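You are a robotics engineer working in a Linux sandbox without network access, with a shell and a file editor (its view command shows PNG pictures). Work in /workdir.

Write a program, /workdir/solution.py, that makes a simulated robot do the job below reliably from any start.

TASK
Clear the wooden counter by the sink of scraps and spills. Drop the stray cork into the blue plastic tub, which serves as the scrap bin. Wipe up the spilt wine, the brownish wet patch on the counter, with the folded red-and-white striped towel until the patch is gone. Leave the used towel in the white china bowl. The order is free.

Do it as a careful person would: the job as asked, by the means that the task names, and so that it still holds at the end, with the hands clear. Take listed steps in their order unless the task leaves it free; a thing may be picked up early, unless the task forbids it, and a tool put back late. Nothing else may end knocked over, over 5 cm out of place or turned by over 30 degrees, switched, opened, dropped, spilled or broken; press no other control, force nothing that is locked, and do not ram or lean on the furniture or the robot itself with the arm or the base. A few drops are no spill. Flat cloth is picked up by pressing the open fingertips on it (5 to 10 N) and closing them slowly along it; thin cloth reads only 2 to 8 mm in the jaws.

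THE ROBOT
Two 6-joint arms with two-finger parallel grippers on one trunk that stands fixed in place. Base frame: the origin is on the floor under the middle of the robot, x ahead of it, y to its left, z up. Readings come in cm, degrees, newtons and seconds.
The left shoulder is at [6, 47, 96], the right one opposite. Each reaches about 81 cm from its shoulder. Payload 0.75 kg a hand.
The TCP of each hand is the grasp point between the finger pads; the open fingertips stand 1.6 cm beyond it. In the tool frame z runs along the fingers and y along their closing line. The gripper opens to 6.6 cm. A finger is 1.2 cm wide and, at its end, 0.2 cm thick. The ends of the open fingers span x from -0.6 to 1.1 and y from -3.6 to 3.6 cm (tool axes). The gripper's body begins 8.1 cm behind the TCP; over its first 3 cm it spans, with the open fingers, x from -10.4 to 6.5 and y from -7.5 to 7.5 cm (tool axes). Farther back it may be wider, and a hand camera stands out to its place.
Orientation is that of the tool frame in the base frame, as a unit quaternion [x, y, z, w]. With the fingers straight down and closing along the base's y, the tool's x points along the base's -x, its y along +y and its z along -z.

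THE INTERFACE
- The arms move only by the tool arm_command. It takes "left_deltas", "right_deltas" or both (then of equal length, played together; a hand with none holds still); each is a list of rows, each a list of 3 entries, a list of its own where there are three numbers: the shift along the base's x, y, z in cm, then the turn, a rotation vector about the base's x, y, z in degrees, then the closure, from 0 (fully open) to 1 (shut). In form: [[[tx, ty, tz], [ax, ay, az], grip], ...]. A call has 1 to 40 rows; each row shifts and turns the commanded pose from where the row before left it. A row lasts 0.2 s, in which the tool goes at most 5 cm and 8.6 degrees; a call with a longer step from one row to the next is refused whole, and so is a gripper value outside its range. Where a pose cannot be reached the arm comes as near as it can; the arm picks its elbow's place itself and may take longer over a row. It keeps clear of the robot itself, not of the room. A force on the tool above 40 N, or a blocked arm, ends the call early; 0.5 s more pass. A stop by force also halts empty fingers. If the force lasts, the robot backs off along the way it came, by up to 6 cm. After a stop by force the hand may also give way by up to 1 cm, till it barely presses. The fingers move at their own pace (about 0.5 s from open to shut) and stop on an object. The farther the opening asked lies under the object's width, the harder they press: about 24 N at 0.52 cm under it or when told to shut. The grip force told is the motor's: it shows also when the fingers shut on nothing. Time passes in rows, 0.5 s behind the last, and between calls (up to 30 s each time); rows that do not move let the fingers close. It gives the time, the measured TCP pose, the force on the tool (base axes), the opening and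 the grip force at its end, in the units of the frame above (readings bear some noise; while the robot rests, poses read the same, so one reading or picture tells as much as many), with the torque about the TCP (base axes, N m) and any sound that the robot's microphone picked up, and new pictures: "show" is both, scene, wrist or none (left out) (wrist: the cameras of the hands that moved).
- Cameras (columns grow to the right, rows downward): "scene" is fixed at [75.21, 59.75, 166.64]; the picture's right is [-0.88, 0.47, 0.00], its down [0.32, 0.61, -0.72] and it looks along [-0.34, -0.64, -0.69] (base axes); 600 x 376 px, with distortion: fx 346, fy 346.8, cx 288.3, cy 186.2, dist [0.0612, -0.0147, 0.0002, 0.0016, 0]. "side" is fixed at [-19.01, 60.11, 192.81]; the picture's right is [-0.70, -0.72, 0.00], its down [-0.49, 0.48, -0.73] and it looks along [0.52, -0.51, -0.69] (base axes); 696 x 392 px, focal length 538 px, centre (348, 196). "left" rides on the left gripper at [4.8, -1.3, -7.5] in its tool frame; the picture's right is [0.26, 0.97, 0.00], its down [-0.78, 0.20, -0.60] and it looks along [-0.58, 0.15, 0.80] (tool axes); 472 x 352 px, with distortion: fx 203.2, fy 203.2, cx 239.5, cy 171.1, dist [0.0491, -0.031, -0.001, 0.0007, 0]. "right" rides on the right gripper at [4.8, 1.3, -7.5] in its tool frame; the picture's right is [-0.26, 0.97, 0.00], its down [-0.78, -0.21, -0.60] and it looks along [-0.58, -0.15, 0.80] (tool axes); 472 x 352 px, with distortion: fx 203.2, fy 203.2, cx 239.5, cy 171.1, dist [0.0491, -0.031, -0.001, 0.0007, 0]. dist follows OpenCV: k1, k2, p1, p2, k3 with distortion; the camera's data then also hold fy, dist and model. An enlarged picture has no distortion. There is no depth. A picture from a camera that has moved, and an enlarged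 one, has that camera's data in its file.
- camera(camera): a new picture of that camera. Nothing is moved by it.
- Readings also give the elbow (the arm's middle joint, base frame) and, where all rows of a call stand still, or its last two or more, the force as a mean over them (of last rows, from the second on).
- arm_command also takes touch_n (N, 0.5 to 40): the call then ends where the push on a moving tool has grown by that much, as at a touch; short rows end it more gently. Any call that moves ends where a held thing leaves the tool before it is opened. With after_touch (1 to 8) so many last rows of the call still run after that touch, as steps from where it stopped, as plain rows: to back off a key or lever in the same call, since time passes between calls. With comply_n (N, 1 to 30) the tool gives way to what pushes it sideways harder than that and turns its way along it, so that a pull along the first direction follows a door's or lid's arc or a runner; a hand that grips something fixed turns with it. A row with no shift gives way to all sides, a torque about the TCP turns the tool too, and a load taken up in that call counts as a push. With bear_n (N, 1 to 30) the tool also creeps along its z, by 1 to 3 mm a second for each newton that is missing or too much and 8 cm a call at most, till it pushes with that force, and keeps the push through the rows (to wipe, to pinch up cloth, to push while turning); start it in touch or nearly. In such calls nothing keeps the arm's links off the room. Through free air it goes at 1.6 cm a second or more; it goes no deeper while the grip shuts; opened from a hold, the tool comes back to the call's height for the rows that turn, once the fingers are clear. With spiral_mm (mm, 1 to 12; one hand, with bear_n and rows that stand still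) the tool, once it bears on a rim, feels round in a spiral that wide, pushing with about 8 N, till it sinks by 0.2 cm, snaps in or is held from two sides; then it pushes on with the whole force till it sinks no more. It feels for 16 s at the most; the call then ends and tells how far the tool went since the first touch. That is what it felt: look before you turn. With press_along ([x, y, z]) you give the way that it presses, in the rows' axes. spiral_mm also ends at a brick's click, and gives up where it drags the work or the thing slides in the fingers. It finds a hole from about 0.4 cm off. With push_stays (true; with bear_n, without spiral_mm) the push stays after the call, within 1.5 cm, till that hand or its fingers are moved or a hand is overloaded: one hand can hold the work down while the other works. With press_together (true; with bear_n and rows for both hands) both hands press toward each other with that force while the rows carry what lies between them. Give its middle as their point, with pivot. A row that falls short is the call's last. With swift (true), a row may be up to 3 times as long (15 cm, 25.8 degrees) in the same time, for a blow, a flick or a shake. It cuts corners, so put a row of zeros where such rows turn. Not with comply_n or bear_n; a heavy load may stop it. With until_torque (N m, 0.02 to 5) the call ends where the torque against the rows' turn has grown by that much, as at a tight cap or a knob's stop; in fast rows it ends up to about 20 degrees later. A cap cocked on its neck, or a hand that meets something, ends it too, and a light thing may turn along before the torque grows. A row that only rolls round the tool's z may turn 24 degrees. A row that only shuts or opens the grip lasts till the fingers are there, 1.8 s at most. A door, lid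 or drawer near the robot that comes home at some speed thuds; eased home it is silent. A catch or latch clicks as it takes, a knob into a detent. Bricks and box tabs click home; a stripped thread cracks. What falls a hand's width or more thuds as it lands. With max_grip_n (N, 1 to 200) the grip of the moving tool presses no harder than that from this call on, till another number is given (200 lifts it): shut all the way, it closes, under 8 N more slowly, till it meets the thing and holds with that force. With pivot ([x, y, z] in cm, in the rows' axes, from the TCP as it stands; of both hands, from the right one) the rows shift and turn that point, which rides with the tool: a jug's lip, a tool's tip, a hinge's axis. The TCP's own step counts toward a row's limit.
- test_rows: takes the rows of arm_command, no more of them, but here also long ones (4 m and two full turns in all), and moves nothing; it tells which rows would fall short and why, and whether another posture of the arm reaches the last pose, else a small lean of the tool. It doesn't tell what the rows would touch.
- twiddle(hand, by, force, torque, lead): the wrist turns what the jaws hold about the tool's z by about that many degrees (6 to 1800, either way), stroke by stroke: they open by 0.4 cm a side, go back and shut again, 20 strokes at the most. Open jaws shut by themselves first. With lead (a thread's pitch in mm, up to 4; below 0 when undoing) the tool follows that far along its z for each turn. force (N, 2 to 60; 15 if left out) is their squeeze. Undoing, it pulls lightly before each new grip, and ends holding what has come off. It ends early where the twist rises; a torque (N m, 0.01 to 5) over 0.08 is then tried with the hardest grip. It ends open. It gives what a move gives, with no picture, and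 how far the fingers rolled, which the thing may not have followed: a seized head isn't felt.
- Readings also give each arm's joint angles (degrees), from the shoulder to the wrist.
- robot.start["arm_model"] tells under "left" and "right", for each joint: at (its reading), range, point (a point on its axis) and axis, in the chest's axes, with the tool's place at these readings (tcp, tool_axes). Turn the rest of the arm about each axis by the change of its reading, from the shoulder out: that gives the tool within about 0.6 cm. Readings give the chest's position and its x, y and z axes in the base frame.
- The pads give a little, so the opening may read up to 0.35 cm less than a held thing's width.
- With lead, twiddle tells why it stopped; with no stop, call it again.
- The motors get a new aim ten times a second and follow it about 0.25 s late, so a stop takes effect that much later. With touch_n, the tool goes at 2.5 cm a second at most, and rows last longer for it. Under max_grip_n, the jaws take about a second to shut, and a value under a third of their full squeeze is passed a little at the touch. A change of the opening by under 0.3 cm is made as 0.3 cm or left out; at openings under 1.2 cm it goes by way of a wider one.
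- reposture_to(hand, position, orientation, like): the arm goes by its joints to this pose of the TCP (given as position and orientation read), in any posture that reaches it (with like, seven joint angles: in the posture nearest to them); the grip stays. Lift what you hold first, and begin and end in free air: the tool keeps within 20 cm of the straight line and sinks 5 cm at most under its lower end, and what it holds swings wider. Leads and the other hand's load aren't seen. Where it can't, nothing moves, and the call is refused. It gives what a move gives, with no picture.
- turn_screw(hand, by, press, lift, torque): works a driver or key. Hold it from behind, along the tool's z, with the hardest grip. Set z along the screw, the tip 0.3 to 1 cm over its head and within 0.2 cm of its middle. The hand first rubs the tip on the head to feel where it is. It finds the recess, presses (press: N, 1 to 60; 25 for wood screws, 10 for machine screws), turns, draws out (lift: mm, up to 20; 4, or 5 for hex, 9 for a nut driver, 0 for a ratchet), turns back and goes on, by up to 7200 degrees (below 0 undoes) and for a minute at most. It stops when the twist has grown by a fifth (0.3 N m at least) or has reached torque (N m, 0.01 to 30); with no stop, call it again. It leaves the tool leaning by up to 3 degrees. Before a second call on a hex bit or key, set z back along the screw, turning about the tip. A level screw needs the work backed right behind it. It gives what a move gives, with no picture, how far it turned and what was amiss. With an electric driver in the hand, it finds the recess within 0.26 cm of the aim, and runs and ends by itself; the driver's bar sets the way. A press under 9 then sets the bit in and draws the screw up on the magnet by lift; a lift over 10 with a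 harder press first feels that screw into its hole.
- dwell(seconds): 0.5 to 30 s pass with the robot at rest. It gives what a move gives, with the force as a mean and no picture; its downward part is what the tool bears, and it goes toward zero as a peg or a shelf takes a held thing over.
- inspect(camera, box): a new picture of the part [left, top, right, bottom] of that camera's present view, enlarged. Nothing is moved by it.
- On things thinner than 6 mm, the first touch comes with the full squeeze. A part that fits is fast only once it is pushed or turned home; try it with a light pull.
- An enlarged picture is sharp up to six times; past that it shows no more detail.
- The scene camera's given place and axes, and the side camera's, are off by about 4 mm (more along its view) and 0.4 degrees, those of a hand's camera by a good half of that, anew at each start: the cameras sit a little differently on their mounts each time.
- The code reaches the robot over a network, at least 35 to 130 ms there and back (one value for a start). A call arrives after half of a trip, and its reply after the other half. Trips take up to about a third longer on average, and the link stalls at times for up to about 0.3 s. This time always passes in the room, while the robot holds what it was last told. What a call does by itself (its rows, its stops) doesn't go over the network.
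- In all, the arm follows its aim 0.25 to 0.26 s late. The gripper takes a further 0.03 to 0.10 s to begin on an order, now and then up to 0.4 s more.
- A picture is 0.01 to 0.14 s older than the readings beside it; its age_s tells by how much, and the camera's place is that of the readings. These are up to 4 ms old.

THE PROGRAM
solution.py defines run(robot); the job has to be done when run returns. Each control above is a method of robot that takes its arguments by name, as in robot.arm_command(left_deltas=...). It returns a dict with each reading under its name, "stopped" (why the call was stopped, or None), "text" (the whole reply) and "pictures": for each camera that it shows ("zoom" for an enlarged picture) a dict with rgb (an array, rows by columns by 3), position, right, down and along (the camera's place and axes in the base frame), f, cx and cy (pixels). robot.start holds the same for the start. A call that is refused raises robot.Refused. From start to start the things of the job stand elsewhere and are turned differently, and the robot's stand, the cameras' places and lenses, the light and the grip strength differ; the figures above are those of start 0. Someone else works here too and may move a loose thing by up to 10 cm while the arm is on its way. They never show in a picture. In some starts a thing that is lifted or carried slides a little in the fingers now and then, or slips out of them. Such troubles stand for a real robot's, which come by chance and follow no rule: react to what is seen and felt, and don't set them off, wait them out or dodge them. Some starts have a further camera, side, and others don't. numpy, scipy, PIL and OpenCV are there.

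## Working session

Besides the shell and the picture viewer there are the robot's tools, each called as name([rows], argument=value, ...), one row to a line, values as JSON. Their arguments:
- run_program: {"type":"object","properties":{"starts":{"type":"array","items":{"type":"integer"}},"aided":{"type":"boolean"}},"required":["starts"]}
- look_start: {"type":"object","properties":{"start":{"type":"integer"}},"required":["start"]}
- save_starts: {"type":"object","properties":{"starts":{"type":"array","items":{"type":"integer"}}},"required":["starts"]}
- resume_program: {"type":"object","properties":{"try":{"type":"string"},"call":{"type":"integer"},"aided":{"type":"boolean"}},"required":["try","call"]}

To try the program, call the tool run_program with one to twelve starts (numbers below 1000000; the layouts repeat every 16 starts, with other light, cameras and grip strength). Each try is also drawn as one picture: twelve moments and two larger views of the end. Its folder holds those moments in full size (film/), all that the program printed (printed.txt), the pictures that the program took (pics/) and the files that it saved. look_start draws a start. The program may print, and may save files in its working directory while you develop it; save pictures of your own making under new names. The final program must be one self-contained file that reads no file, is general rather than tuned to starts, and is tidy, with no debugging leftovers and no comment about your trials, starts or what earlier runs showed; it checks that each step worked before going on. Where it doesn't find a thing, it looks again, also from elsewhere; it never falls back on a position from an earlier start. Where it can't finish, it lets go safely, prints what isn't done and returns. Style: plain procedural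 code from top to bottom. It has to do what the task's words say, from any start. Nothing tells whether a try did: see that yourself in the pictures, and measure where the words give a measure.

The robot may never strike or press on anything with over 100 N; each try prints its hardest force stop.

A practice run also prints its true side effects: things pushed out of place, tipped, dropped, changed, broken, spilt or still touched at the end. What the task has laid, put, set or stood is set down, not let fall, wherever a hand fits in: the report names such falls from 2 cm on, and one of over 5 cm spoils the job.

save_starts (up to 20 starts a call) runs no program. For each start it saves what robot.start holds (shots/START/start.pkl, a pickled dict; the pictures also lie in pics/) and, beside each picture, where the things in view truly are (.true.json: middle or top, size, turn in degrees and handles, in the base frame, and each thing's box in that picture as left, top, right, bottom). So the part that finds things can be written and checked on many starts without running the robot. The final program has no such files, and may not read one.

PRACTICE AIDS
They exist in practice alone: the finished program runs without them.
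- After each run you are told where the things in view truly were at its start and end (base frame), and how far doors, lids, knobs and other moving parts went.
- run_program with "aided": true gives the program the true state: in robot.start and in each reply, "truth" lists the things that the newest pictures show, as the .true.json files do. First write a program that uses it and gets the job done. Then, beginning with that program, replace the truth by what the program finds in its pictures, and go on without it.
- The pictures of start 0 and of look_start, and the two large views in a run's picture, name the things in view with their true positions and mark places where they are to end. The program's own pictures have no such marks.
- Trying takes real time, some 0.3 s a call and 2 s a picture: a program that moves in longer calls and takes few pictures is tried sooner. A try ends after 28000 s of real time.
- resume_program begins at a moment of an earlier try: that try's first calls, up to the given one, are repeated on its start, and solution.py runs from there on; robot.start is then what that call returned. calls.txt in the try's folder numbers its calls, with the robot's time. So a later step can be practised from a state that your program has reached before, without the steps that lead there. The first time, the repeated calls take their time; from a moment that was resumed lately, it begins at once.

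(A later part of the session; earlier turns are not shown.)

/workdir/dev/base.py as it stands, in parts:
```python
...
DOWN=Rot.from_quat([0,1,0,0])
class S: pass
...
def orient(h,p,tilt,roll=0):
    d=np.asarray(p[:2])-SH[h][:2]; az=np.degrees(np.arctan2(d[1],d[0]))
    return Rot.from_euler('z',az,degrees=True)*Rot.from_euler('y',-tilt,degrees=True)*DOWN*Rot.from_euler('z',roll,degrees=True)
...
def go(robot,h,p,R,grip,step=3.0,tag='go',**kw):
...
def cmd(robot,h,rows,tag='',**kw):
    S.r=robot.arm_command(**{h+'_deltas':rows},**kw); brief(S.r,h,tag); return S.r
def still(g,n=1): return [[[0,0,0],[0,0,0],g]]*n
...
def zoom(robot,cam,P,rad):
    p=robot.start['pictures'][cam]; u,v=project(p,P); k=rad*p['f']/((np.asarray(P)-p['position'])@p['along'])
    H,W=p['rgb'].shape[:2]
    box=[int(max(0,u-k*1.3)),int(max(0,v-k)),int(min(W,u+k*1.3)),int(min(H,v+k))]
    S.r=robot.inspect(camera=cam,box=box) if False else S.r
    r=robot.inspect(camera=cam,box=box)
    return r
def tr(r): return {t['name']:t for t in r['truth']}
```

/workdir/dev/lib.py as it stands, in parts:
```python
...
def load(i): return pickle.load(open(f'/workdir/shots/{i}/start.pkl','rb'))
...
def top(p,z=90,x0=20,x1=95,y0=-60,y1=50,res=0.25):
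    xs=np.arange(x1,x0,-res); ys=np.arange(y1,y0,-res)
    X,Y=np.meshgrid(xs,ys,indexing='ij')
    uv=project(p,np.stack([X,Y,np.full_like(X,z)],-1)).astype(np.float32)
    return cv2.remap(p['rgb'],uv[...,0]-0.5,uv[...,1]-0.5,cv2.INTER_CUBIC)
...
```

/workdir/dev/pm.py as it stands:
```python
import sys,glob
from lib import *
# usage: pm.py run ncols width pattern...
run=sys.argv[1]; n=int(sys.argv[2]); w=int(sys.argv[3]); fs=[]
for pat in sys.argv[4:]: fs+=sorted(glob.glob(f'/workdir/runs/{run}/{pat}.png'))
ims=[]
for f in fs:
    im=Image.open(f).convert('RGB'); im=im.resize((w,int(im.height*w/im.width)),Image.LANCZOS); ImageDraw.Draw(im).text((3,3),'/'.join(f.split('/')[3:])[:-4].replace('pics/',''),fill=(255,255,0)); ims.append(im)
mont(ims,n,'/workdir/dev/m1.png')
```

```bash
cd /workdir; d=$(ls -d runs/* | tail -1); echo $d; grep -v -E '^(go|      err)' $d/printed.txt | cut -c1-200
```

```text
runs/003_start0
===== 0 10 {'name': 'folded tea towel', 'centre': [40.7, 1.2, 90.8], 'size': [15.8, 16.4, 1.7], 'yaw': -33.0, 'tilt': 0, 'foot_top_z': [89.9, 91.7]}
bear       t=7.6 p=[40.97, 0.81, 93.45] z=[ 0.22 -0.29 -0.93] F=[2.6, -2.5, 17.1] w=6.59 g=0.0 stop=None
[0.66, 0.07, 0.25]
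pinch      t=10.5 p=[41.82, 1.35, 93.38] z=[ 0.24 -0.29 -0.93] F=[6.0, -1.6, 15.8] w=3.38 g=1.9 stop=None
pinch      t=14.1 p=[41.87, 1.22, 93.4] z=[ 0.24 -0.3  -0.92] F=[1.3, 5.2, 13.8] w=0.0 g=18.9 stop=None
lift       t=16.8 p=[40.83, 0.98, 99.95] z=[ 0.2  -0.26 -0.94] F=[-7.7, 11.1, -7.1] w=0.0 g=18.7 stop=None
{'name': 'folded tea towel', 'centre': [39.5, 0.2, 90.8], 'size': [15.8, 16.4, 1.7], 'yaw': -32.0, 'tilt': 0, 'foot_top_z': [89.9, 91.7]}
===== 4 10 {'name': 'folded tea towel', 'centre': [39.5, 0.2, 90.8], 'size': [15.8, 16.4, 1.7], 'yaw': -32.0, 'tilt': 0, 'foot_top_z': [89.9, 91.7]}
bear       t=22.7 p=[39.54, 0.12, 93.67] z=[ 0.16 -0.35 -0.92] F=[6.0, -9.2, 14.5] w=6.54 g=0.0 stop=None
[0.69, -0.05, 0.2]
pinch      t=25.4 p=[40.38, 0.6, 93.53] z=[ 0.18 -0.36 -0.92] F=[6.1, -0.4, 10.6] w=3.4 g=1.3 stop=None
pinch      t=28.8 p=[40.51, 0.49, 93.38] z=[ 0.19 -0.37 -0.91] F=[7.0, -1.7, 14.9] w=0.0 g=18.9 stop=None
lift       t=31.5 p=[39.46, 0.24, 100.01] z=[ 0.14 -0.32 -0.94] F=[-5.9, 8.0, -7.5] w=0.0 g=19.4 stop=None
{'name': 'folded tea towel', 'centre': [38.2, -1.0, 90.8], 'size': [15.8, 16.4, 1.7], 'yaw': -31.0, 'tilt': 0, 'foot_top_z': [89.9, 91.7]}
===== -4 10 {'name': 'folded tea towel', 'centre': [38.2, -1.0, 90.8], 'size': [15.8, 16.4, 1.7], 'yaw': -31.0, 'tilt': 0, 'foot_top_z': [89.9, 91.7]}
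bear       t=37.5 p=[38.41, -1.17, 93.49] z=[ 0.26 -0.27 -0.93] F=[5.1, -6.3, 15.5] w=6.55 g=0.0 stop=None
[0.12, 0.67, -0.21]
pinch      t=40.2 p=[37.87, -1.93, 93.42] z=[ 0.27 -0.29 -0.92] F=[3.3, -12.0, 16.1] w=3.33 g=1.2 stop=None
pinch      t=43.4 p=[37.63, -2.06, 93.4] z=[ 0.27 -0.3  -0.92] F=[-1.2, -6.6, 12.4] w=0.0 g=18.6 stop=None
lift       t=46.1 p=[38.25, -1.07, 100.72] z=[ 0.25 -0.24 -0.94] F=[-9.7, 14.9, -8.6] w=0.0 g=19.3 stop=None
{'name': 'folded tea towel', 'centre': [39.3, 0.7, 90.8], 'size': [15.8, 16.4, 1.7], 'yaw': -33.0, 'tilt': 0, 'foot_top_z': [89.9, 91.7]}
===== 0 16 {'name': 'folded tea towel', 'centre': [39.3, 0.7, 90.8], 'size': [15.8, 16.4, 1.7], 'yaw': -33.0, 'tilt': 0, 'foot_top_z': [89.9, 91.7]}
bear       t=52.0 p=[39.35, 0.7, 93.44] z=[ 0.24 -0.32 -0.91] F=[2.3, -4.1, 19.7] w=6.57 g=0.0 stop=None
[0.71, -0.09, 0.26]
pinch      t=54.9 p=[40.33, 1.33, 93.39] z=[ 0.26 -0.33 -0.91] F=[3.8, 1.9, 20.8] w=3.42 g=2.3 stop=None
pinch      t=61.1 p=[40.75, 1.27, 93.39] z=[ 0.27 -0.34 -0.9 ] F=[5.8, 5.2, 22.9] w=0.0 g=19.1 stop=None
lift       t=63.7 p=[39.06, 1.0, 97.96] z=[ 0.2  -0.27 -0.94] F=[-2.9, 2.9, -7.5] w=0.0 g=18.7 stop=None
{'name': 'folded tea towel', 'centre': [37.8, -1.1, 90.8], 'size': [15.8, 16.4, 1.7], 'yaw': -31.0, 'tilt': 0, 'foot_top_z': [89.9, 91.7]}
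===== 8 10 {'name': 'folded tea towel', 'centre': [37.8, -1.1, 90.8], 'size': [15.8, 16.4, 1.7], 'yaw': -31.0, 'tilt': 0, 'foot_top_z': [89.9, 91.7]}
bear       t=69.6 p=[37.96, -1.13, 93.83] z=[ 0.08 -0.38 -0.92] F=[5.8, -7.8, 16.9] w=6.55 g=0.2 stop=None
[0.68, -0.14, 0.15]
pinch      t=72.5 p=[38.53, -0.9, 93.6] z=[ 0.1  -0.39 -0.92] F=[-2.4, 6.3, 11.0] w=3.27 g=0.4 stop=None
pinch      t=75.7 p=[39.03, -0.62, 93.35] z=[ 0.1  -0.39 -0.92] F=[6.8, -1.2, 16.4] w=0.0 g=18.9 stop=None
lift       t=78.4 p=[37.81, -1.0, 100.18] z=[ 0.06 -0.35 -0.93] F=[-7.5, 10.2, -7.5] w=0.0 g=19.2 stop=None
{'name': 'folded tea towel', 'centre': [36.6, -2.0, 90.8], 'size': [15.8, 16.4, 1.7], 'yaw': -29.0, 'tilt': 0, 'foot_top_z': [89.9, 91.7]}
===== -8 10 {'name': 'folded tea towel', 'centre': [36.6, -2.0, 90.8], 'size': [15.8, 16.4, 1.7], 'yaw': -29.0, 'tilt': 0, 'foot_top_z': [89.9, 91.7]}
bear       t=84.4 p=[36.59, -2.1, 93.74] z=[ 0.32 -0.24 -0.92] F=[5.4, -9.3, 16.0] w=6.52 g=0.1 stop=None
[0.13, 0.71, -0.17]
pinch      t=87.5 p=[35.97, -2.62, 93.56] z=[ 0.32 -0.26 -0.91] F=[-3.9, -0.8, 12.1] w=3.31 g=1.0 stop=None
pinch      t=90.7 p=[35.77, -2.88, 93.38] z=[ 0.32 -0.27 -0.91] F=[-0.7, -11.5, 17.9] w=0.0 g=18.8 stop=None
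lift       t=93.4 p=[36.54, -1.94, 99.91] z=[ 0.3  -0.21 -0.93] F=[-3.3, 7.9, -7.7] w=0.0 g=18.2 stop=None
{'name': 'folded tea towel', 'centre': [38.0, -1.1, 90.8], 'size': [15.8, 16.4, 1.7], 'yaw': -30.0, 'tilt': 0, 'foot_top_z': [89.9, 91.7]}
```

```bash
cd /workdir/dev; ls ../runs/003_start0/pics/*.png | xargs -n1 basename | tr '\n' ' '; python3 pm.py 003_start0 3 400 'pics/00[1-6]_left' 'pics/02[4-9]_left' 'pics/030_left'
```

```text
000_left.png 000_right.png 000_scene.png 000_side.png 001_left.png 003_left.png 005_left.png 006_left.png 008_left.png 009_zoom.png 010_left.png 013_left.png 014_left.png 016_left.png 017_left.png 019_zoom.png 020_left.png 022_left.png 024_left.png 025_left.png 027_left.png 028_zoom.png 029_left.png 032_left.png 033_left.png 035_left.png 037_left.png 038_zoom.png 039_left.png 042_left.png 043_left.png 045_left.png 046_left.png 048_zoom.png 049_left.png 051_left.png 053_left.png 054_left.png 056_left.png 057_zoom.png 
```

View /workdir/dev/m1.png

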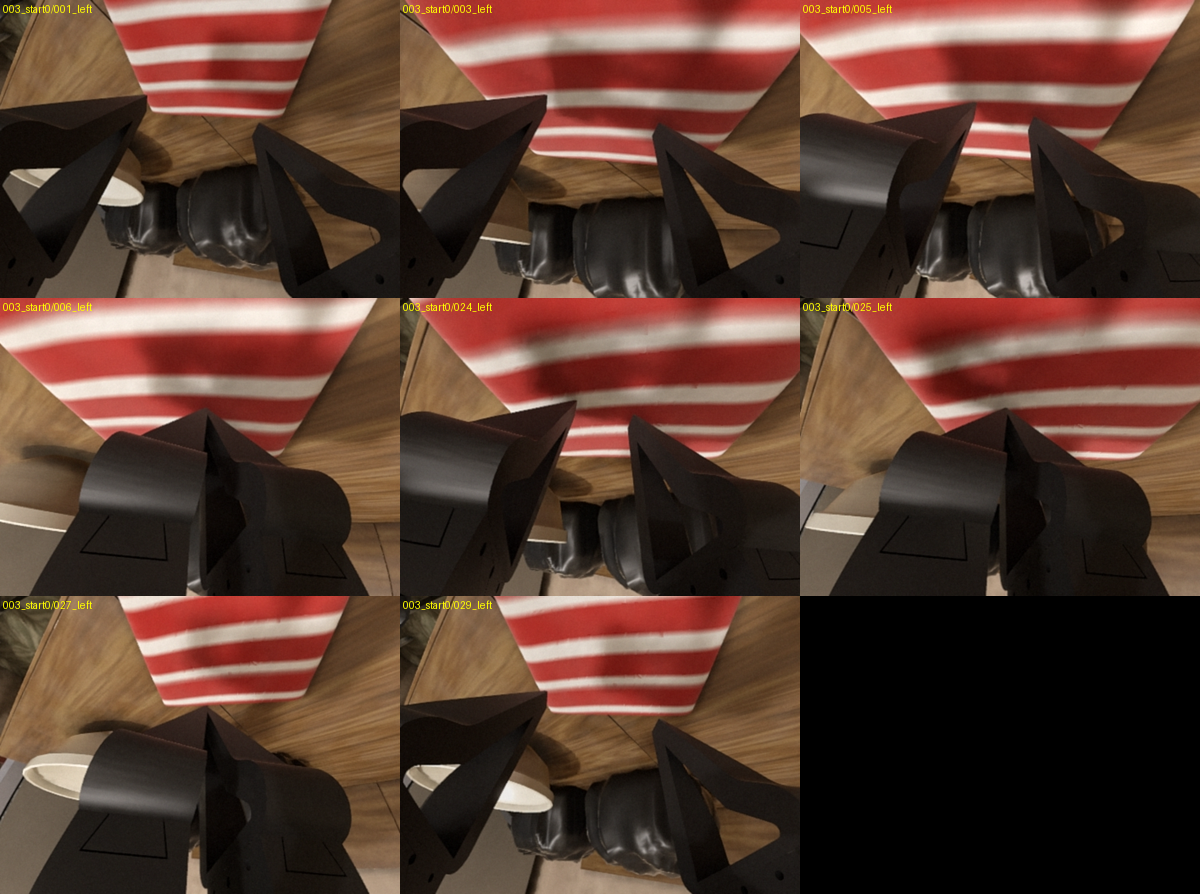

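```bash
cd /workdir; cat > dev/e3.py <<'E'
def tq(h):
    R=Rot.from_quat(S.r[h+'_orientation']).as_matrix(); return np.round(R.T@np.array(S.r[h+'_torque']),2)
def run(robot):
    S.r=robot.start
    h='right'
    for k,(dyaw,F) in enumerate([(0,8),(90,8),(45,8)]):
        T=tr(S.r); c=np.array(T['folded tea towel']['centre']); c[2]=90.8
        yaw=T['folded tea towel']['yaw']+dyaw
        yaw=(yaw-40+90)%180-90+40
        print('=====',dyaw,F,T['folded tea towel'])
        p=c+[0,0,10]; R=Rot.from_euler('z',yaw,degrees=True)*DOWN
        go(robot,h,p,R,0,show='wrist')
        go(robot,h,c+[0,0,3.5],R,0); print(tq(h))
        cmd(robot,h,still(0,12),'bear',bear_n=F); print(tq(h))
        step=2.0; last=None; tot=0
        for i in range(7):
            s=np.sign(tq(h)[0])
            if last is not None and s!=last: step/=2
            if step<0.4: break
            last=s
            ax=Rot.from_quat(S.r[h+'_orientation']).as_matrix()[:,0]*s*step/2; tot+=s*step
            cmd(robot,h,[[[0,0,0],ax.tolist(),0]]*2+still(0,6),'level',bear_n=F); print(tot,tq(h))
        cmd(robot,h,[[[0,0,0],[0,0,0],g] for g in np.linspace(0.03,0.5,14).tolist()],'pinch',bear_n=F,show='wrist'); print(tq(h))
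        cmd(robot,h,[[[0,0,0],[0,0,0],g] for g in np.linspace(0.53,1,14).tolist()]+still(1,3),'pinch',bear_n=F,show='wrist')
        cmd(robot,h,[[[0,0,1.],[0,0,0],1]]*12,'lift',show='wrist')
        r=zoom(robot,'scene',c+[0,0,5],16); print(tr(r)['folded tea towel'])
        if S.r[h+'_width']>0.1:
            go(robot,h,c+[0,0,4],R,1,step=1.5)
            cmd(robot,h,still(0,4),'open')
            cmd(robot,h,[[[0,0,1.],[0,0,0],0]]*10,'lift',show='wrist')
E
cat dev/base.py dev/e3.py > solution.py
```

```text
(no output)
```

run_program(starts=[5], aided=true)

```text
start 5: the program ran to its end; ended at 82 s after 34 calls; force stops 0; side effects: clean towel was laid on the spill, not wiped over it; picture: runs/004_start5/film.png
truly, at the start (base frame, cm): cork middle [44.7, 7.8, 91.3], turned 88.0 degrees; food tub middle [65.7, 14.1, 94.0], turned 107.0 degrees; folded tea towel middle [42.3, -14.1, 90.8], turned 89.0 degrees; china bowl middle [40.0, -37.0, 94.3], turned -90.0 degrees
truly, at the end (base frame, cm): cork middle [44.7, 7.8, 91.3], turned 88.0 degrees; food tub middle [65.7, 14.1, 94.0], turned 107.0 degrees; folded tea towel middle [45.9, -14.7, 90.8], turned 87.0 degrees; china bowl middle [40.0, -37.0, 94.3], turned -90.0 degrees; bagged parcel middle [68.3, -24.4, 98.0], turned -90.0 degrees; bagged parcel middle [61.4, -50.4, 98.0], turned -90.0 degrees; bagged parcel middle [48.9, -18.8, 63.3], turned -90.0 degrees
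 -0.18 -0.15]
pinch      t=43.0 p=[44.72, -13.09, 93.46] z=[ 0.02  0.01 -1.  ] F=[9.7, 12.2, 19.9] w=3.36 g=1.0 stop=None
[-0.08  0.3   0.05]
pinch      t=46.9 p=[44.58, -13.1, 93.35] z=[ 0.02 -0.   -1.  ] F=[3.8, 8.4, 18.7] w=0.0 g=25.8 stop=None
lift       t=49.9 p=[44.72, -13.84, 103.67] z=[-0.   -0.03 -1.  ] F=[-20.0, -16.3, -10.9] w=0.0 g=26.0 stop=None
{'name': 'folded tea towel', 'centre': [44.4, -16.1, 90.8], 'size': [15.8, 16.4, 1.7], 'yaw': 89.0, 'tilt': 0, 'foot_top_z': [89.9, 91.7]}
===== 45 8 {'name': 'folded tea towel', 'centre': [44.4, -16.1, 90.8], 'size': [15.8, 16.4, 1.7], 'yaw': 89.0, 'tilt': 0, 'foot_top_z': [89.9, 91.7]}
go         t=52.1 p=[44.66, -15.83, 99.22] z=[-0.03 -0.03 -1.  ] F=[19.9, 17.3, 5.6] w=6.58 g=0.0 stop=None
      err [ 0.26  0.27 -1.58] [-2.   1.5  0.8]
go         t=53.1 p=[44.12, -16.19, 94.59] z=[-0.  0. -1.] F=[18.2, 14.5, 1.5] w=6.58 g=0.1 stop=None
      err [-0.28 -0.09  0.29] [ 0.   0.1 -0.3]
[ 0.3  -0.03 -0.04]
bear       t=56.1 p=[44.2, -16.18, 93.55] z=[ 0.03  0.02 -1.  ] F=[9.1, 9.0, 14.0] w=6.61 g=0.3 stop=None
[ 0.87  0.06 -0.07]
level      t=58.2 p=[44.23, -16.22, 93.5] z=[ 0.02  0.01 -1.  ] F=[-3.0, -2.7, 11.3] w=6.61 g=0.4 stop=None
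2.0 [ 0.15  0.02 -0.05]
level      t=60.4 p=[44.22, -16.17, 93.43] z=[-0.   -0.01 -1.  ] F=[-10.1, -7.2, 13.1] w=6.61 g=0.4 stop=None
4.0 [ 0.23  0.02 -0.  ]
level      t=62.5 p=[44.27, -16.08, 93.43] z=[-0.02 -0.02 -1.  ] F=[-11.0, -8.5, 13.0] w=6.5 g=0.2 stop=None
6.0 [-0.61  0.02 -0.1 ]
level      t=64.7 p=[44.3, -16.07, 93.4] z=[-0.02 -0.02 -1.  ] F=[-4.5, -3.9, 11.5] w=6.55 g=0.1 stop=None
5.0 [-0.44 -0.1  -0.11]
level      t=66.8 p=[44.31, -16.06, 93.39] z=[-0.01 -0.01 -1.  ] F=[1.0, 1.9, 9.7] w=6.5 g=0.1 stop=None
4.0 [-0.39 -0.13 -0.04]
level      t=69.0 p=[44.32, -16.05, 93.44] z=[ 0. -0. -1.] F=[4.7, 4.4, 11.6] w=6.61 g=0.3 stop=None
3.0 [ 0.43 -0.16 -0.01]
level      t=71.2 p=[44.31, -16.05, 93.45] z=[ 0. -0. -1.] F=[-3.4, -2.0, 12.3] w=6.61 g=0.3 stop=None
3.5 [ 0.14 -0.18 -0.09]
pinch      t=74.5 p=[44.33, -16.34, 93.41] z=[-0.   -0.01 -1.  ] F=[-0.5, -1.1, 14.7] w=3.36 g=2.5 stop=None
[ 0.46  0.05 -0.11]
pinch      t=78.5 p=[44.36, -16.36, 93.39] z=[ 0.   -0.01 -1.  ] F=[-3.0, -2.9, 13.8] w=0.0 g=23.7 stop=None
lift       t=81.5 p=[44.32, -16.26, 104.11] z=[-0.02 -0.02 -1.  ] F=[-18.0, -14.9, -9.4] w=0.0 g=23.0 stop=None
{'name': 'folded tea towel', 'centre': [45.9, -14.7, 90.8], 'size': [15.8, 16.4, 1.7], 'yaw': 87.0, 'tilt': 0, 'foot_top_z': [89.9, 91.7]}
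```

```bash
cd /workdir; d=$(ls -d runs/* | tail -1); echo $d; grep -v -E '^(go|      err)' $d/printed.txt | cut -c1-130 | head -48
```

```text
runs/004_start5
===== 0 8 {'name': 'folded tea towel', 'centre': [42.3, -14.1, 90.8], 'size': [15.8, 16.4, 1.7], 'yaw': 89.0, 'tilt': 0, 'foot_top
[-0.27  0.14  0.  ]
bear       t=7.7 p=[42.79, -14.1, 93.65] z=[ 0.01  0.01 -1.  ] F=[0.3, -0.2, 13.4] w=6.61 g=0.1 stop=None
[-0.64  0.31 -0.05]
level      t=9.9 p=[42.83, -14.07, 93.62] z=[-0.01  0.01 -1.  ] F=[-9.3, -8.8, 9.4] w=6.61 g=0.0 stop=None
-2.0 [ 0.05 -0.12 -0.13]
level      t=12.0 p=[42.82, -14.09, 93.63] z=[ 0.    0.01 -1.  ] F=[1.7, 0.9, 16.4] w=6.61 g=0.1 stop=None
-1.0 [-0.73  0.34 -0.08]
level      t=14.2 p=[42.82, -14.08, 93.64] z=[ 0.    0.01 -1.  ] F=[-8.7, -8.1, 9.5] w=6.61 g=0.0 stop=None
-1.5 [ 0.02 -0.08 -0.09]
pinch      t=17.8 p=[42.42, -13.84, 93.5] z=[-0.02  0.02 -1.  ] F=[-2.9, -0.7, 19.4] w=3.36 g=3.2 stop=None
[-0.65  0.31 -0.11]
pinch      t=22.1 p=[42.51, -13.73, 93.37] z=[-0.01  0.02 -1.  ] F=[-5.5, -3.7, 9.5] w=0.0 g=25.1 stop=None
lift       t=25.1 p=[42.75, -14.05, 104.43] z=[-0.02  0.   -1.  ] F=[-17.9, -16.1, -9.9] w=0.0 g=25.1 stop=None
{'name': 'folded tea towel', 'centre': [44.6, -13.7, 90.8], 'size': [15.8, 16.4, 1.7], 'yaw': 88.0, 'tilt': 0, 'foot_top_z': [89.9
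===== 90 8 {'name': 'folded tea towel', 'centre': [44.6, -13.7, 90.8], 'size': [15.8, 16.4, 1.7], 'yaw': 88.0, 'tilt': 0, 'foot_to
[ 0.26  0.18 -0.04]
bear       t=33.1 p=[44.78, -13.77, 93.58] z=[ 0.  0. -1.] F=[9.0, 8.6, 12.7] w=6.55 g=0.1 stop=None
[ 0.05  0.29 -0.14]
level      t=35.3 p=[44.8, -13.71, 93.57] z=[ 0.01 -0.02 -1.  ] F=[-8.5, -6.1, 11.7] w=6.5 g=0.2 stop=None
2.0 [-0.68 -0.14 -0.12]
level      t=37.5 p=[44.81, -13.73, 93.56] z=[ 0.01 -0.01 -1.  ] F=[0.2, 0.0, 12.9] w=6.55 g=0.0 stop=None
1.0 [ 0.1   0.24 -0.1 ]
level      t=39.6 p=[44.82, -13.71, 93.55] z=[ 0.01 -0.   -1.  ] F=[-2.1, -2.3, 13.5] w=6.5 g=0.1 stop=None
1.5 [-0.7  -0.18 -0.15]
pinch      t=43.0 p=[44.72, -13.09, 93.46] z=[ 0.02  0.01 -1.  ] F=[9.7, 12.2, 19.9] w=3.36 g=1.0 stop=None
[-0.08  0.3   0.05]
pinch      t=46.9 p=[44.58, -13.1, 93.35] z=[ 0.02 -0.   -1.  ] F=[3.8, 8.4, 18.7] w=0.0 g=25.8 stop=None
lift       t=49.9 p=[44.72, -13.84, 103.67] z=[-0.   -0.03 -1.  ] F=[-20.0, -16.3, -10.9] w=0.0 g=26.0 stop=None
{'name': 'folded tea towel', 'centre': [44.4, -16.1, 90.8], 'size': [15.8, 16.4, 1.7], 'yaw': 89.0, 'tilt': 0, 'foot_top_z': [89.9
===== 45 8 {'name': 'folded tea towel', 'centre': [44.4, -16.1, 90.8], 'size': [15.8, 16.4, 1.7], 'yaw': 89.0, 'tilt': 0, 'foot_to
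[ 0.3  -0.03 -0.04]
bear       t=56.1 p=[44.2, -16.18, 93.55] z=[ 0.03  0.02 -1.  ] F=[9.1, 9.0, 14.0] w=6.61 g=0.3 stop=None
[ 0.87  0.06 -0.07]
level      t=58.2 p=[44.23, -16.22, 93.5] z=[ 0.02  0.01 -1.  ] F=[-3.0, -2.7, 11.3] w=6.61 g=0.4 stop=None
2.0 [ 0.15  0.02 -0.05]
level      t=60.4 p=[44.22, -16.17, 93.43] z=[-0.   -0.01 -1.  ] F=[-10.1, -7.2, 13.1] w=6.61 g=0.4 stop=None
4.0 [ 0.23  0.02 -0.  ]
level      t=62.5 p=[44.27, -16.08, 93.43] z=[-0.02 -0.02 -1.  ] F=[-11.0, -8.5, 13.0] w=6.5 g=0.2 stop=None
6.0 [-0.61  0.02 -0.1 ]
level      t=64.7 p=[44.3, -16.07, 93.4] z=[-0.02 -0.02 -1.  ] F=[-4.5, -3.9, 11.5] w=6.55 g=0.1 stop=None
5.0 [-0.44 -0.1  -0.11]
level      t=66.8 p=[44.31, -16.06, 93.39] z=[-0.01 -0.01 -1.  ] F=[1.0, 1.9, 9.7] w=6.5 g=0.1 stop=None
4.0 [-0.39 -0.13 -0.04]
level      t=69.0 p=[44.32, -16.05, 93.44] z=[ 0. -0. -1.] F=[4.7, 4.4, 11.6] w=6.61 g=0.3 stop=None
3.0 [ 0.43 -0.16 -0.01]
level      t=71.2 p=[44.31, -16.05, 93.45] z=[ 0. -0. -1.] F=[-3.4, -2.0, 12.3] w=6.61 g=0.3 stop=None
3.5 [ 0.14 -0.18 -0.09]
```

```bash
cd /workdir; cat > dev/e4.py <<'E'
def tq(h):
    R=Rot.from_quat(S.r[h+'_orientation']).as_matrix(); return np.round(R.T@np.array(S.r[h+'_torque']),2)
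def run(robot):
    S.r=robot.start
    h='right'
    T=tr(S.r); t=T['folded tea towel']; c=np.array(t['centre']); c[2]=90.8
    zoom(robot,'scene',c,11); zoom(robot,'side',c,11)
    # corner towards -x,-y
    u=np.array([-1,-1,0])/2**.5
    q=c+u*(11.3-2.2)
    R=Rot.from_euler('z',45,degrees=True)*DOWN
    go(robot,h,q+[0,0,10],R,0,show='wrist')
    go(robot,h,q+[0,0,3.5],R,0,show='wrist')
    cmd(robot,h,still(0,14),'bear',bear_n=3,show='wrist')
    cmd(robot,h,[[[0,0,0],[0,0,0],g] for g in np.linspace(0.05,1,16).tolist()]+still(1,3),'pinch',show='wrist')
    zoom(robot,'scene',c,13)
    cmd(robot,h,[[[0,0,1.],[0,0,0],1]]*6,'lift',show='wrist')
    r=zoom(robot,'scene',c+[0,0,3],16); print(tr(r)['folded tea towel'])
    cmd(robot,h,[[[0,0,1.],[0,0,0],1]]*14,'lift',show='wrist')
    r=zoom(robot,'scene',c+[0,0,10],18); print(tr(r)['folded tea towel'])
    r=zoom(robot,'side',c+[0,0,10],18)
E
cat dev/base.py dev/e4.py > solution.py
```

```text
(no output)
```

run_program(starts=[5], aided=true)

```text
start 5: the program ran to its end; ended at 17 s after 12 calls; force stops 0; side effects: clean towel was laid on the spill, not wiped over it; picture: runs/005_start5/film.png
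truly, at the start (base frame, cm): cork middle [44.7, 7.8, 91.3], turned 88.0 degrees; food tub middle [65.7, 14.1, 94.0], turned 107.0 degrees; folded tea towel middle [42.3, -14.1, 90.8], turned 89.0 degrees; china bowl middle [40.0, -37.0, 94.3], turned -90.0 degrees
truly, at the end (base frame, cm): cork middle [44.7, 7.8, 91.3], turned 88.0 degrees; food tub middle [65.7, 14.1, 94.0], turned 107.0 degrees; folded tea towel middle [43.7, -14.7, 90.8], turned 95.0 degrees; china bowl middle [40.0, -37.0, 94.3], turned -90.0 degrees; bagged parcel middle [68.3, -24.4, 98.0], turned -90.0 degrees; bagged parcel middle [61.4, -50.4, 98.0], turned -90.0 degrees
go         t=2.3 p=[35.63, -20.7, 101.08] z=[-0.02  0.   -1.  ] F=[5.0, 5.1, 6.1] w=6.61 g=0.1 stop=None
      err [-0.24 -0.17  0.28] [0.3 1.1 0. ]
go         t=3.5 p=[36.13, -20.69, 94.62] z=[ 0.    0.01 -1.  ] F=[1.6, 0.4, 5.9] w=6.61 g=0.0 stop=None
      err [ 0.26 -0.16  0.32] [ 0.7 -0.2  0. ]
bear       t=6.8 p=[36.13, -20.62, 93.23] z=[ 0.01  0.01 -1.  ] F=[-1.1, -0.8, 3.3] w=6.58 g=0.0 stop=None
pinch      t=11.4 p=[35.97, -20.46, 93.33] z=[ 0.01  0.01 -1.  ] F=[0.9, 2.5, 6.1] w=0.0 g=25.3 stop=None
lift       t=13.2 p=[35.92, -20.72, 97.53] z=[-0.03 -0.02 -1.  ] F=[-0.5, 0.4, -7.8] w=0.0 g=24.8 stop=None
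{'name': 'folded tea towel', 'centre': [43.7, -14.7, 90.8], 'size': [15.8, 16.4, 1.7], 'yaw': 95.0, 'tilt': 0, 'foot_top_z': [89.9, 91.7]}
lift       t=16.6 p=[36.0, -20.64, 112.88] z=[ 0.  0. -1.] F=[-11.9, -12.2, -12.1] w=0.0 g=24.9 stop=None
{'name': 'folded tea towel', 'centre': [43.7, -14.7, 90.8], 'size': [15.8, 16.4, 1.7], 'yaw': 95.0, 'tilt': 0, 'foot_top_z': [89.9, 91.7]}
```

```bash
cd /workdir/dev; d=$(ls ../runs | tail -1); python3 pm.py $d 4 400 'pics/*_zoom' 'pics/00[1-9]_right' 'pics/01?_right'
```

```text
(no output)
```

View /workdir/dev/m1.png

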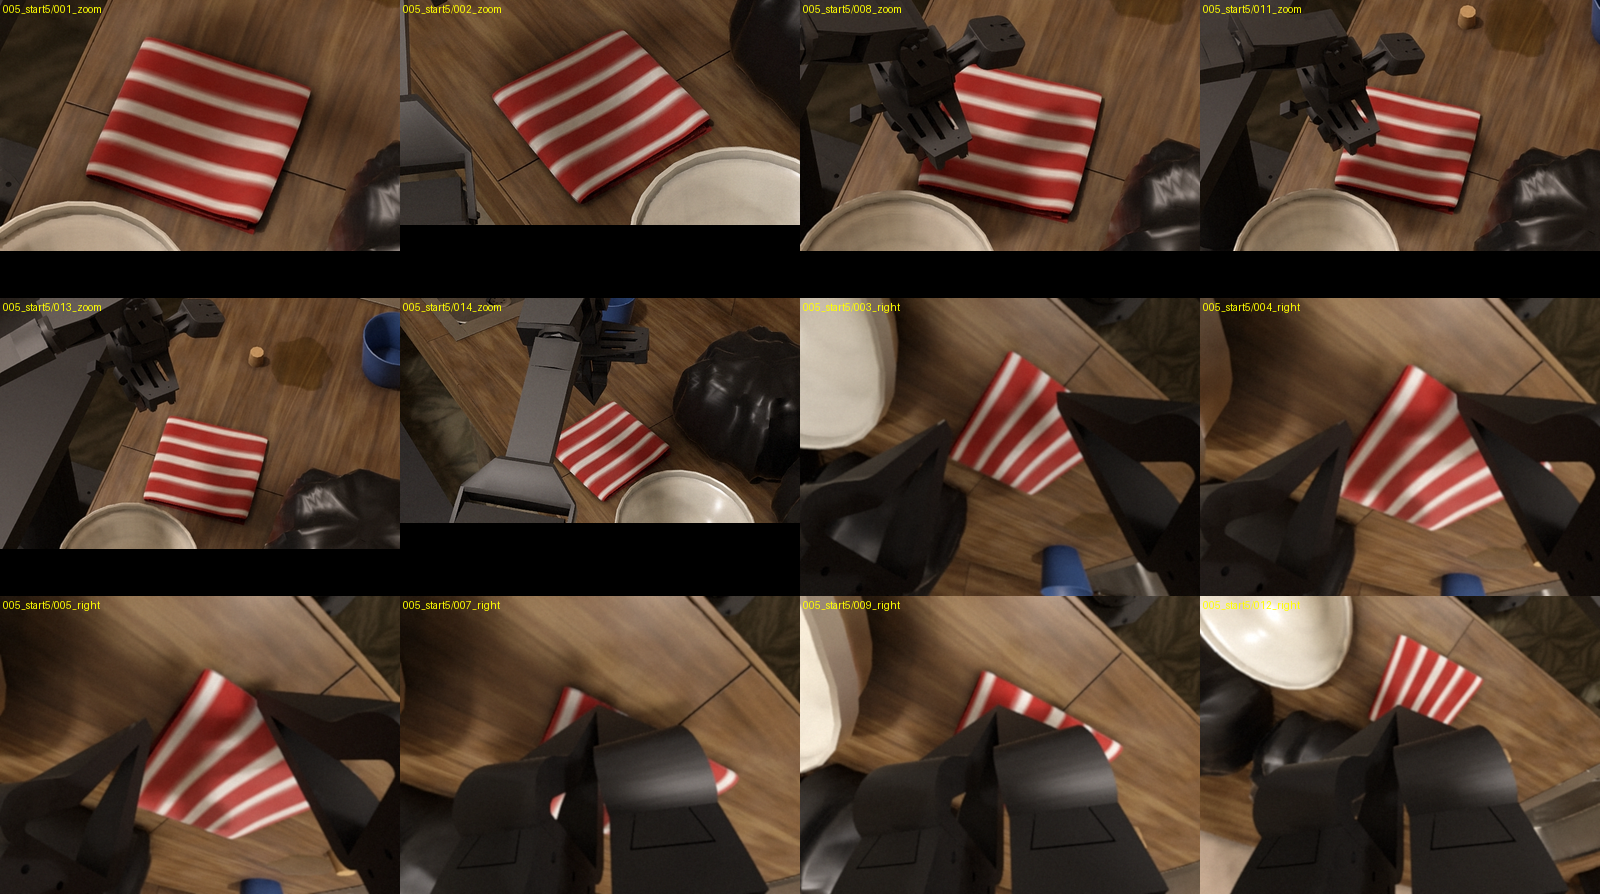

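```bash
cd /workdir; cat > dev/e5.py <<'E'
def run(robot):
    S.r=robot.start
    h='right'
    T=tr(S.r); t=T['folded tea towel']; c=np.array(t['centre']); c[2]=90.8
    u=np.array([-1,-1,0])/2**.5
    q=c+u*(11.3-1.2)
    R=Rot.from_euler('z',45,degrees=True)*DOWN
    go(robot,h,q+[0,0,10],R,0)
    go(robot,h,q+[0,0,3.5],R,0)
    cmd(robot,h,still(0,14),'bear',bear_n=3,show='wrist')
    cmd(robot,h,[[[0,0,0],[0,0,0],g] for g in np.linspace(0.05,0.6,10).tolist()],'pinch',show='wrist')
    cmd(robot,h,[[[0,0,0],[0,0,0],g] for g in np.linspace(0.65,1,6).tolist()]+still(1,3),'pinch',show='wrist')
    cmd(robot,h,[[[0,0,1.],[0,0,0],1]]*7,'lift',show='wrist')
    r=zoom(robot,'scene',c+[0,0,3],16); print(tr(r)['folded tea towel'])
    cmd(robot,h,still(0,4),'open')
    c=np.array(tr(S.r)['folded tea towel']['centre'])
    R=DOWN
    go(robot,h,c+[4,0,8],R,0)
    go(robot,h,c+[4,0,3.5],R,0)
    cmd(robot,h,still(0,10),'bear',bear_n=5)
    n=int((c[0]-30.5)/0.7)
    cmd(robot,h,[[[-0.7,0,0],[0,0,0],0]]*n,'drag',bear_n=5,show='wrist')
    r=zoom(robot,'side',[30,c[1],90],14); print(tr(r)['folded tea towel'])
    r=zoom(robot,'scene',[30,c[1],90],14)
E
cat dev/base.py dev/e5.py > solution.py
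```

```text
(no output)
```

run_program(starts=[5], aided=true)

```text
start 5: the program ran to its end; ended at 25 s after 14 calls; force stops 0; side effects: clean towel is still touched; clean towel was laid on the spill, not wiped over it; picture: runs/006_start5/film.png
truly, at the start (base frame, cm): cork middle [44.7, 7.8, 91.3], turned 88.0 degrees; food tub middle [65.7, 14.1, 94.0], turned 107.0 degrees; folded tea towel middle [42.3, -14.1, 90.8], turned 89.0 degrees; china bowl middle [40.0, -37.0, 94.3], turned -90.0 degrees
truly, at the end (base frame, cm): cork middle [44.7, 7.8, 91.3], turned 88.0 degrees; food tub middle [65.7, 14.1, 94.0], turned 107.0 degrees; folded tea towel middle [33.8, -14.6, 90.7], turned 114.0 degrees; china bowl middle [40.0, -37.0, 94.3], turned -90.0 degrees; bagged parcel middle [48.9, -18.8, 63.3], turned -90.0 degrees; bagged parcel middle [68.3, -24.4, 98.0], turned -90.0 degrees
go         t=2.2 p=[35.0, -21.39, 100.66] z=[-0.02  0.   -1.  ] F=[8.9, 8.4, 4.9] w=6.61 g=0.1 stop=None
      err [-0.16 -0.15 -0.14] [ 0.   1.4 -0.1]
go         t=3.3 p=[35.26, -21.37, 95.1] z=[ 0.01  0.01 -1.  ] F=[3.4, 0.2, 5.4] w=6.61 g=0.1 stop=None
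      err [ 0.1  -0.13  0.8 ] [ 0.8 -0.7  0. ]
bear       t=6.7 p=[35.27, -21.35, 92.8] z=[ 0.01  0.01 -1.  ] F=[0.6, 1.5, 6.1] w=6.61 g=0.1 stop=None
pinch      t=9.3 p=[35.23, -21.37, 92.65] z=[ 0.01  0.01 -1.  ] F=[1.7, 1.3, 5.0] w=2.67 g=0.7 stop=None
pinch      t=11.7 p=[35.2, -21.39, 92.61] z=[ 0.01  0.01 -1.  ] F=[-0.5, 0.0, 3.6] w=0.0 g=25.5 stop=None
lift       t=13.6 p=[35.15, -21.48, 98.08] z=[-0.01 -0.01 -1.  ] F=[-0.3, -0.4, -8.0] w=0.0 g=25.8 stop=None
{'name': 'folded tea towel', 'centre': [43.2, -13.3, 90.8], 'size': [15.8, 16.4, 1.7], 'yaw': 92.0, 'tilt': 0, 'foot_top_z': [89.9, 91.7]}
open       t=15.4 p=[35.17, -21.48, 98.29] z=[-0.01 -0.01 -1.  ] F=[4.9, 3.6, -4.1] w=6.58 g=0.0 stop=None
go         t=17.6 p=[47.0, -13.18, 99.61] z=[ 0.03 -0.01 -1.  ] F=[-20.3, -16.5, -8.7] w=6.58 g=0.1 stop=None
      err [-0.2   0.12  0.81] [-0.6 -1.5  0.7]
go         t=18.6 p=[47.42, -13.23, 94.43] z=[ 0.01 -0.   -1.  ] F=[3.1, 3.6, 6.7] w=6.58 g=0.0 stop=None
      err [0.22 0.07 0.13] [ 0.  -0.5 -0.2]
bear       t=21.1 p=[47.46, -13.22, 93.56] z=[ 0.01  0.   -1.  ] F=[4.3, 3.5, 12.5] w=6.55 g=0.0 stop=None
drag       t=25.3 p=[35.78, -13.6, 93.58] z=[ 0.02 -0.   -1.  ] F=[15.2, 9.3, 9.6] w=6.58 g=0.0 stop=None
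{'name': 'folded tea towel', 'centre': [33.8, -14.6, 90.7], 'size': [15.8, 16.4, 1.7], 'yaw': 114.0, 'tilt': 0, 'foot_top_z': [89.5, 91.9]}
```

```bash
cd /workdir/dev; d=$(ls ../runs | tail -1); python3 pm.py $d 4 400 'pics/*_zoom' 'pics/00[1-9]_right' 'pics/0[12]?_right'
```

```text
(no output)
```

View /workdir/dev/m1.png

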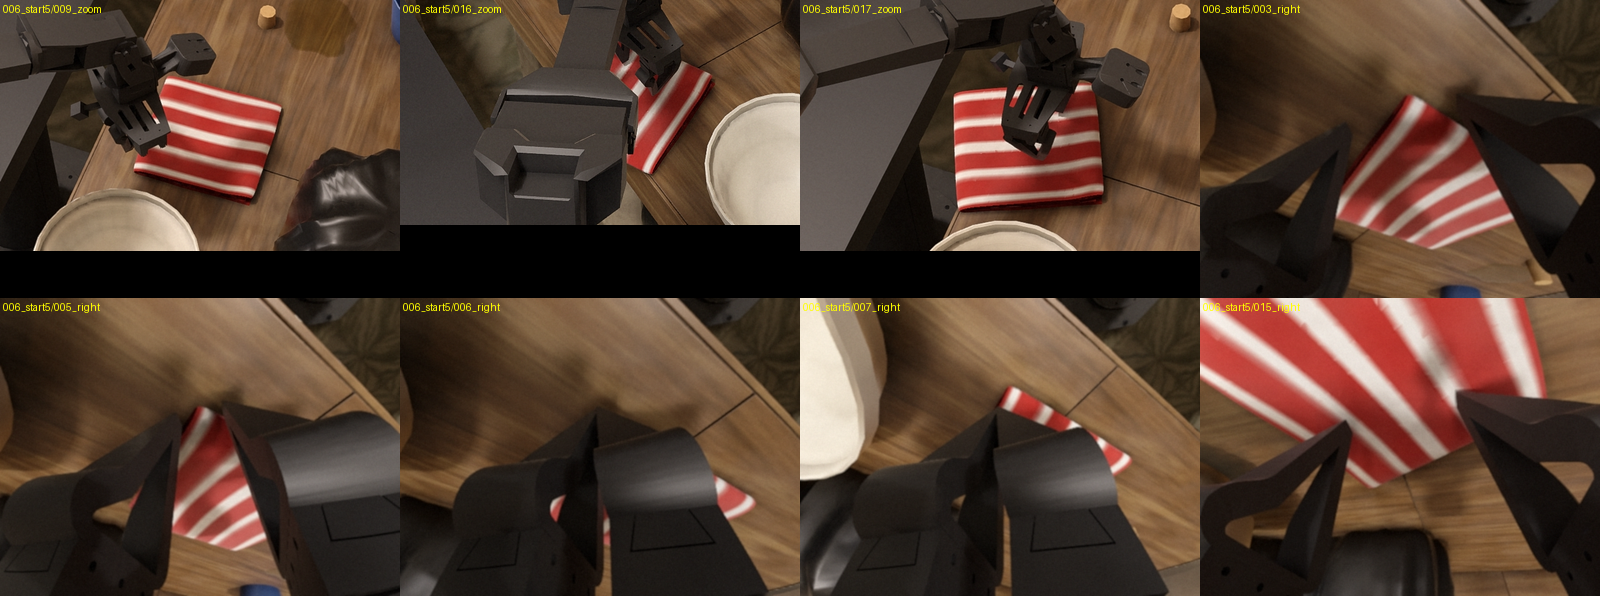

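```bash
cd /workdir; cat > dev/e6.py <<'E'
def run(robot):
    S.r=robot.start
    h='right'
    T=tr(S.r); t=T['folded tea towel']; c=np.array(t['centre']); c[2]=90.8
    R=Rot.from_euler('z',90,degrees=True)*DOWN
    go(robot,h,c+[0,0,8],R,0)
    go(robot,h,c+[0,0,3.5],R,1)
    cmd(robot,h,still(1,10),'bear',bear_n=5)
    n=int((c[0]-30.5)/0.5)
    cmd(robot,h,[[[-0.5,0,0],[0,0,0],1]]*n,'drag',bear_n=5)
    print(tr(S.r)['folded tea towel'])
    cmd(robot,h,[[[0,0,1],[0,0,0],1]]*8,'up')
    go(robot,h,[30,-47,112],DOWN,0)
    r=zoom(robot,'side',[30,c[1],90],11); print(tr(r)['folded tea towel'])
    r=zoom(robot,'scene',[30,c[1],90],11)
    p=np.array([22,c[1]+18,98]); R=orient('left',p,55)
    go(robot,'left',p+[0,0,10],R,0)
    go(robot,'left',p,R,0,show='both')
E
cat dev/base.py dev/e6.py > solution.py
```

```text
(no output)
```

run_program(starts=[5], aided=true)

```text
start 5: the program ran to its end; ended at 23 s after 10 calls; force stops 0; side effects: clean towel was laid on the spill, not wiped over it; picture: runs/007_start5/film.png
truly, at the start (base frame, cm): cork middle [44.7, 7.8, 91.3], turned 88.0 degrees; food tub middle [65.7, 14.1, 94.0], turned 107.0 degrees; folded tea towel middle [42.3, -14.1, 90.8], turned 89.0 degrees; china bowl middle [40.0, -37.0, 94.3], turned -90.0 degrees
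truly, at the end (base frame, cm): cork middle [44.7, 7.8, 91.3], turned 88.0 degrees; food tub middle [65.7, 14.1, 94.0], turned 107.0 degrees; folded tea towel middle [32.6, -14.3, 88.9], turned 92.0 degrees; china bowl middle [40.0, -37.0, 94.3], turned -90.0 degrees; bagged parcel middle [61.4, -50.4, 98.0], turned -90.0 degrees
go         t=3.6 p=[41.77, -14.43, 98.65] z=[-0.04 -0.   -1.  ] F=[-13.9, -12.0, -3.8] w=6.61 g=0.1 stop=None
      err [-0.53 -0.33 -0.15] [-0.2  2.  -0.2]
go         t=4.6 p=[42.81, -14.05, 94.8] z=[ 0.01  0.01 -1.  ] F=[4.2, 1.0, 5.2] w=0.0 g=24.4 stop=None
      err [0.51 0.05 0.5 ] [ 0.4 -0.6  0. ]
bear       t=7.1 p=[42.86, -14.03, 93.33] z=[ 0.02  0.01 -1.  ] F=[-0.9, -2.4, 6.1] w=0.0 g=25.3 stop=None
drag       t=12.3 p=[32.08, -14.22, 93.35] z=[ 0.03  0.   -1.  ] F=[12.1, 9.0, 11.8] w=0.0 g=25.2 stop=None
{'name': 'folded tea towel', 'centre': [32.5, -14.2, 89.0], 'size': [15.8, 16.4, 1.7], 'yaw': 92.0, 'tilt': 0, 'foot_top_z': [84.9, 93.0]}
up         t=14.4 p=[31.49, -14.04, 99.51] z=[-0.01 -0.03 -1.  ] F=[0.0, -1.2, -8.7] w=0.0 g=24.6 stop=None
go         t=18.0 p=[30.14, -46.82, 113.16] z=[ 0.01 -0.03 -1.  ] F=[1.7, 0.4, -7.8] w=6.58 g=0.1 stop=None
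      err [0.14 0.18 1.16] [-1.6 -0.6  0.9]
{'name': 'folded tea towel', 'centre': [32.6, -14.3, 88.9], 'size': [15.8, 16.4, 1.7], 'yaw': 92.0, 'tilt': 0, 'foot_top_z': [84.8, 93.1]}
go         t=21.6 p=[22.04, 4.47, 107.62] z=[ 0.29 -0.75 -0.59] F=[-5.2, 12.6, -4.7] w=6.61 g=0.1 stop=None
      err [ 0.04  0.57 -0.38] [1.  0.2 0.7]
go         t=23.0 p=[22.04, 3.39, 98.79] z=[ 0.29 -0.78 -0.55] F=[1.4, -1.7, 8.2] w=6.61 g=0.1 stop=None
      err [ 0.04 -0.51  0.79] [-1.3 -0.6 -0.2]
```

```bash
cd /workdir/dev; d=$(ls ../runs | tail -1); python3 pm.py $d 2 560 'pics/*_zoom' 'pics/0[12]?_left' 'pics/0[12]?_scene'
```

```text
(no output)
```

View /workdir/dev/m1.png

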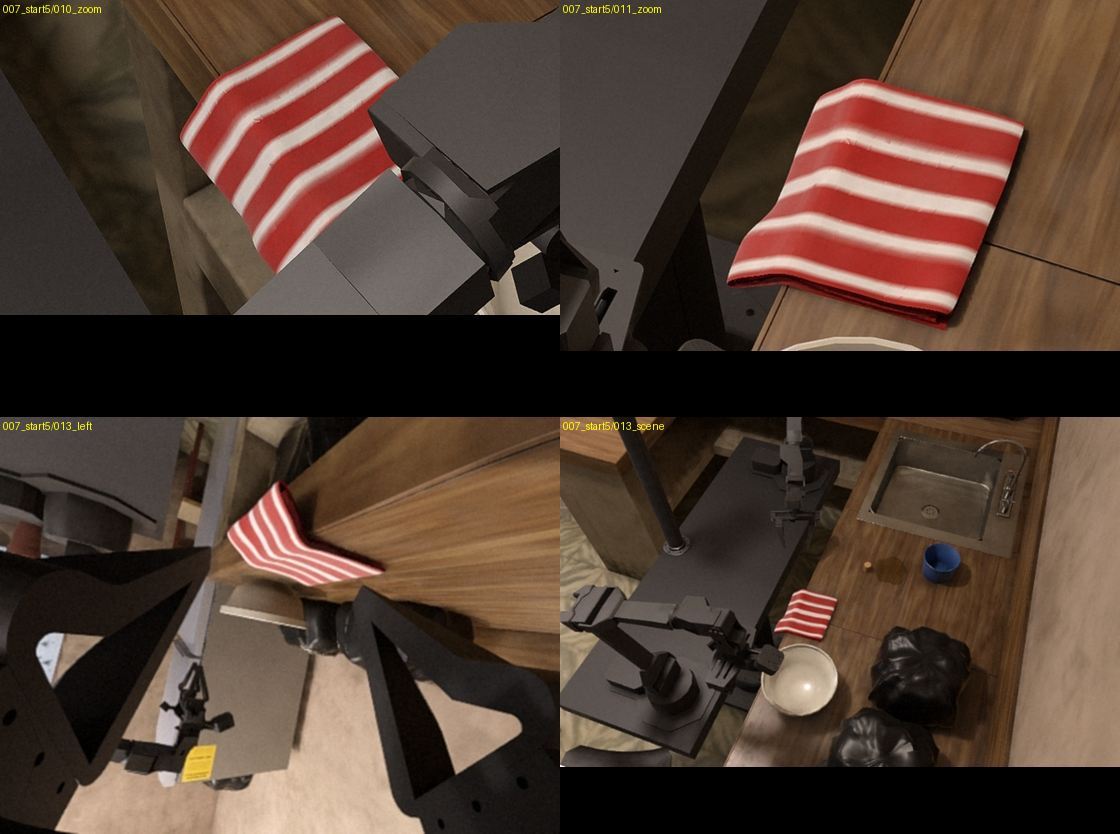

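```bash
cd /workdir/dev; cat >> lib.py <<'E'
def pic(path):
    p={k:(np.array(v) if isinstance(v,list) else v) for k,v in json.load(open(path[:-4]+'.json')).items()}
    p['rgb']=np.array(Image.open(path).convert('RGB')); return p
E
python3 -c "
from lib import *
p=pic('../runs/007_start5/pics/011_zoom.png')
t=top(p,91.7,20,44,-26,-2,0.03)
im=Image.fromarray(t); d=ImageDraw.Draw(im)
for x in range(22,44,2): d.text((0,(44-x)/0.03-5),'-'+str(x),fill=(255,255,0))
for y in range(-24,-2,2): d.text(((-2-y)/0.03,780),'|'+str(y),fill=(255,255,0))
im.save('m1.png')
"
```

```text
(no output)
```

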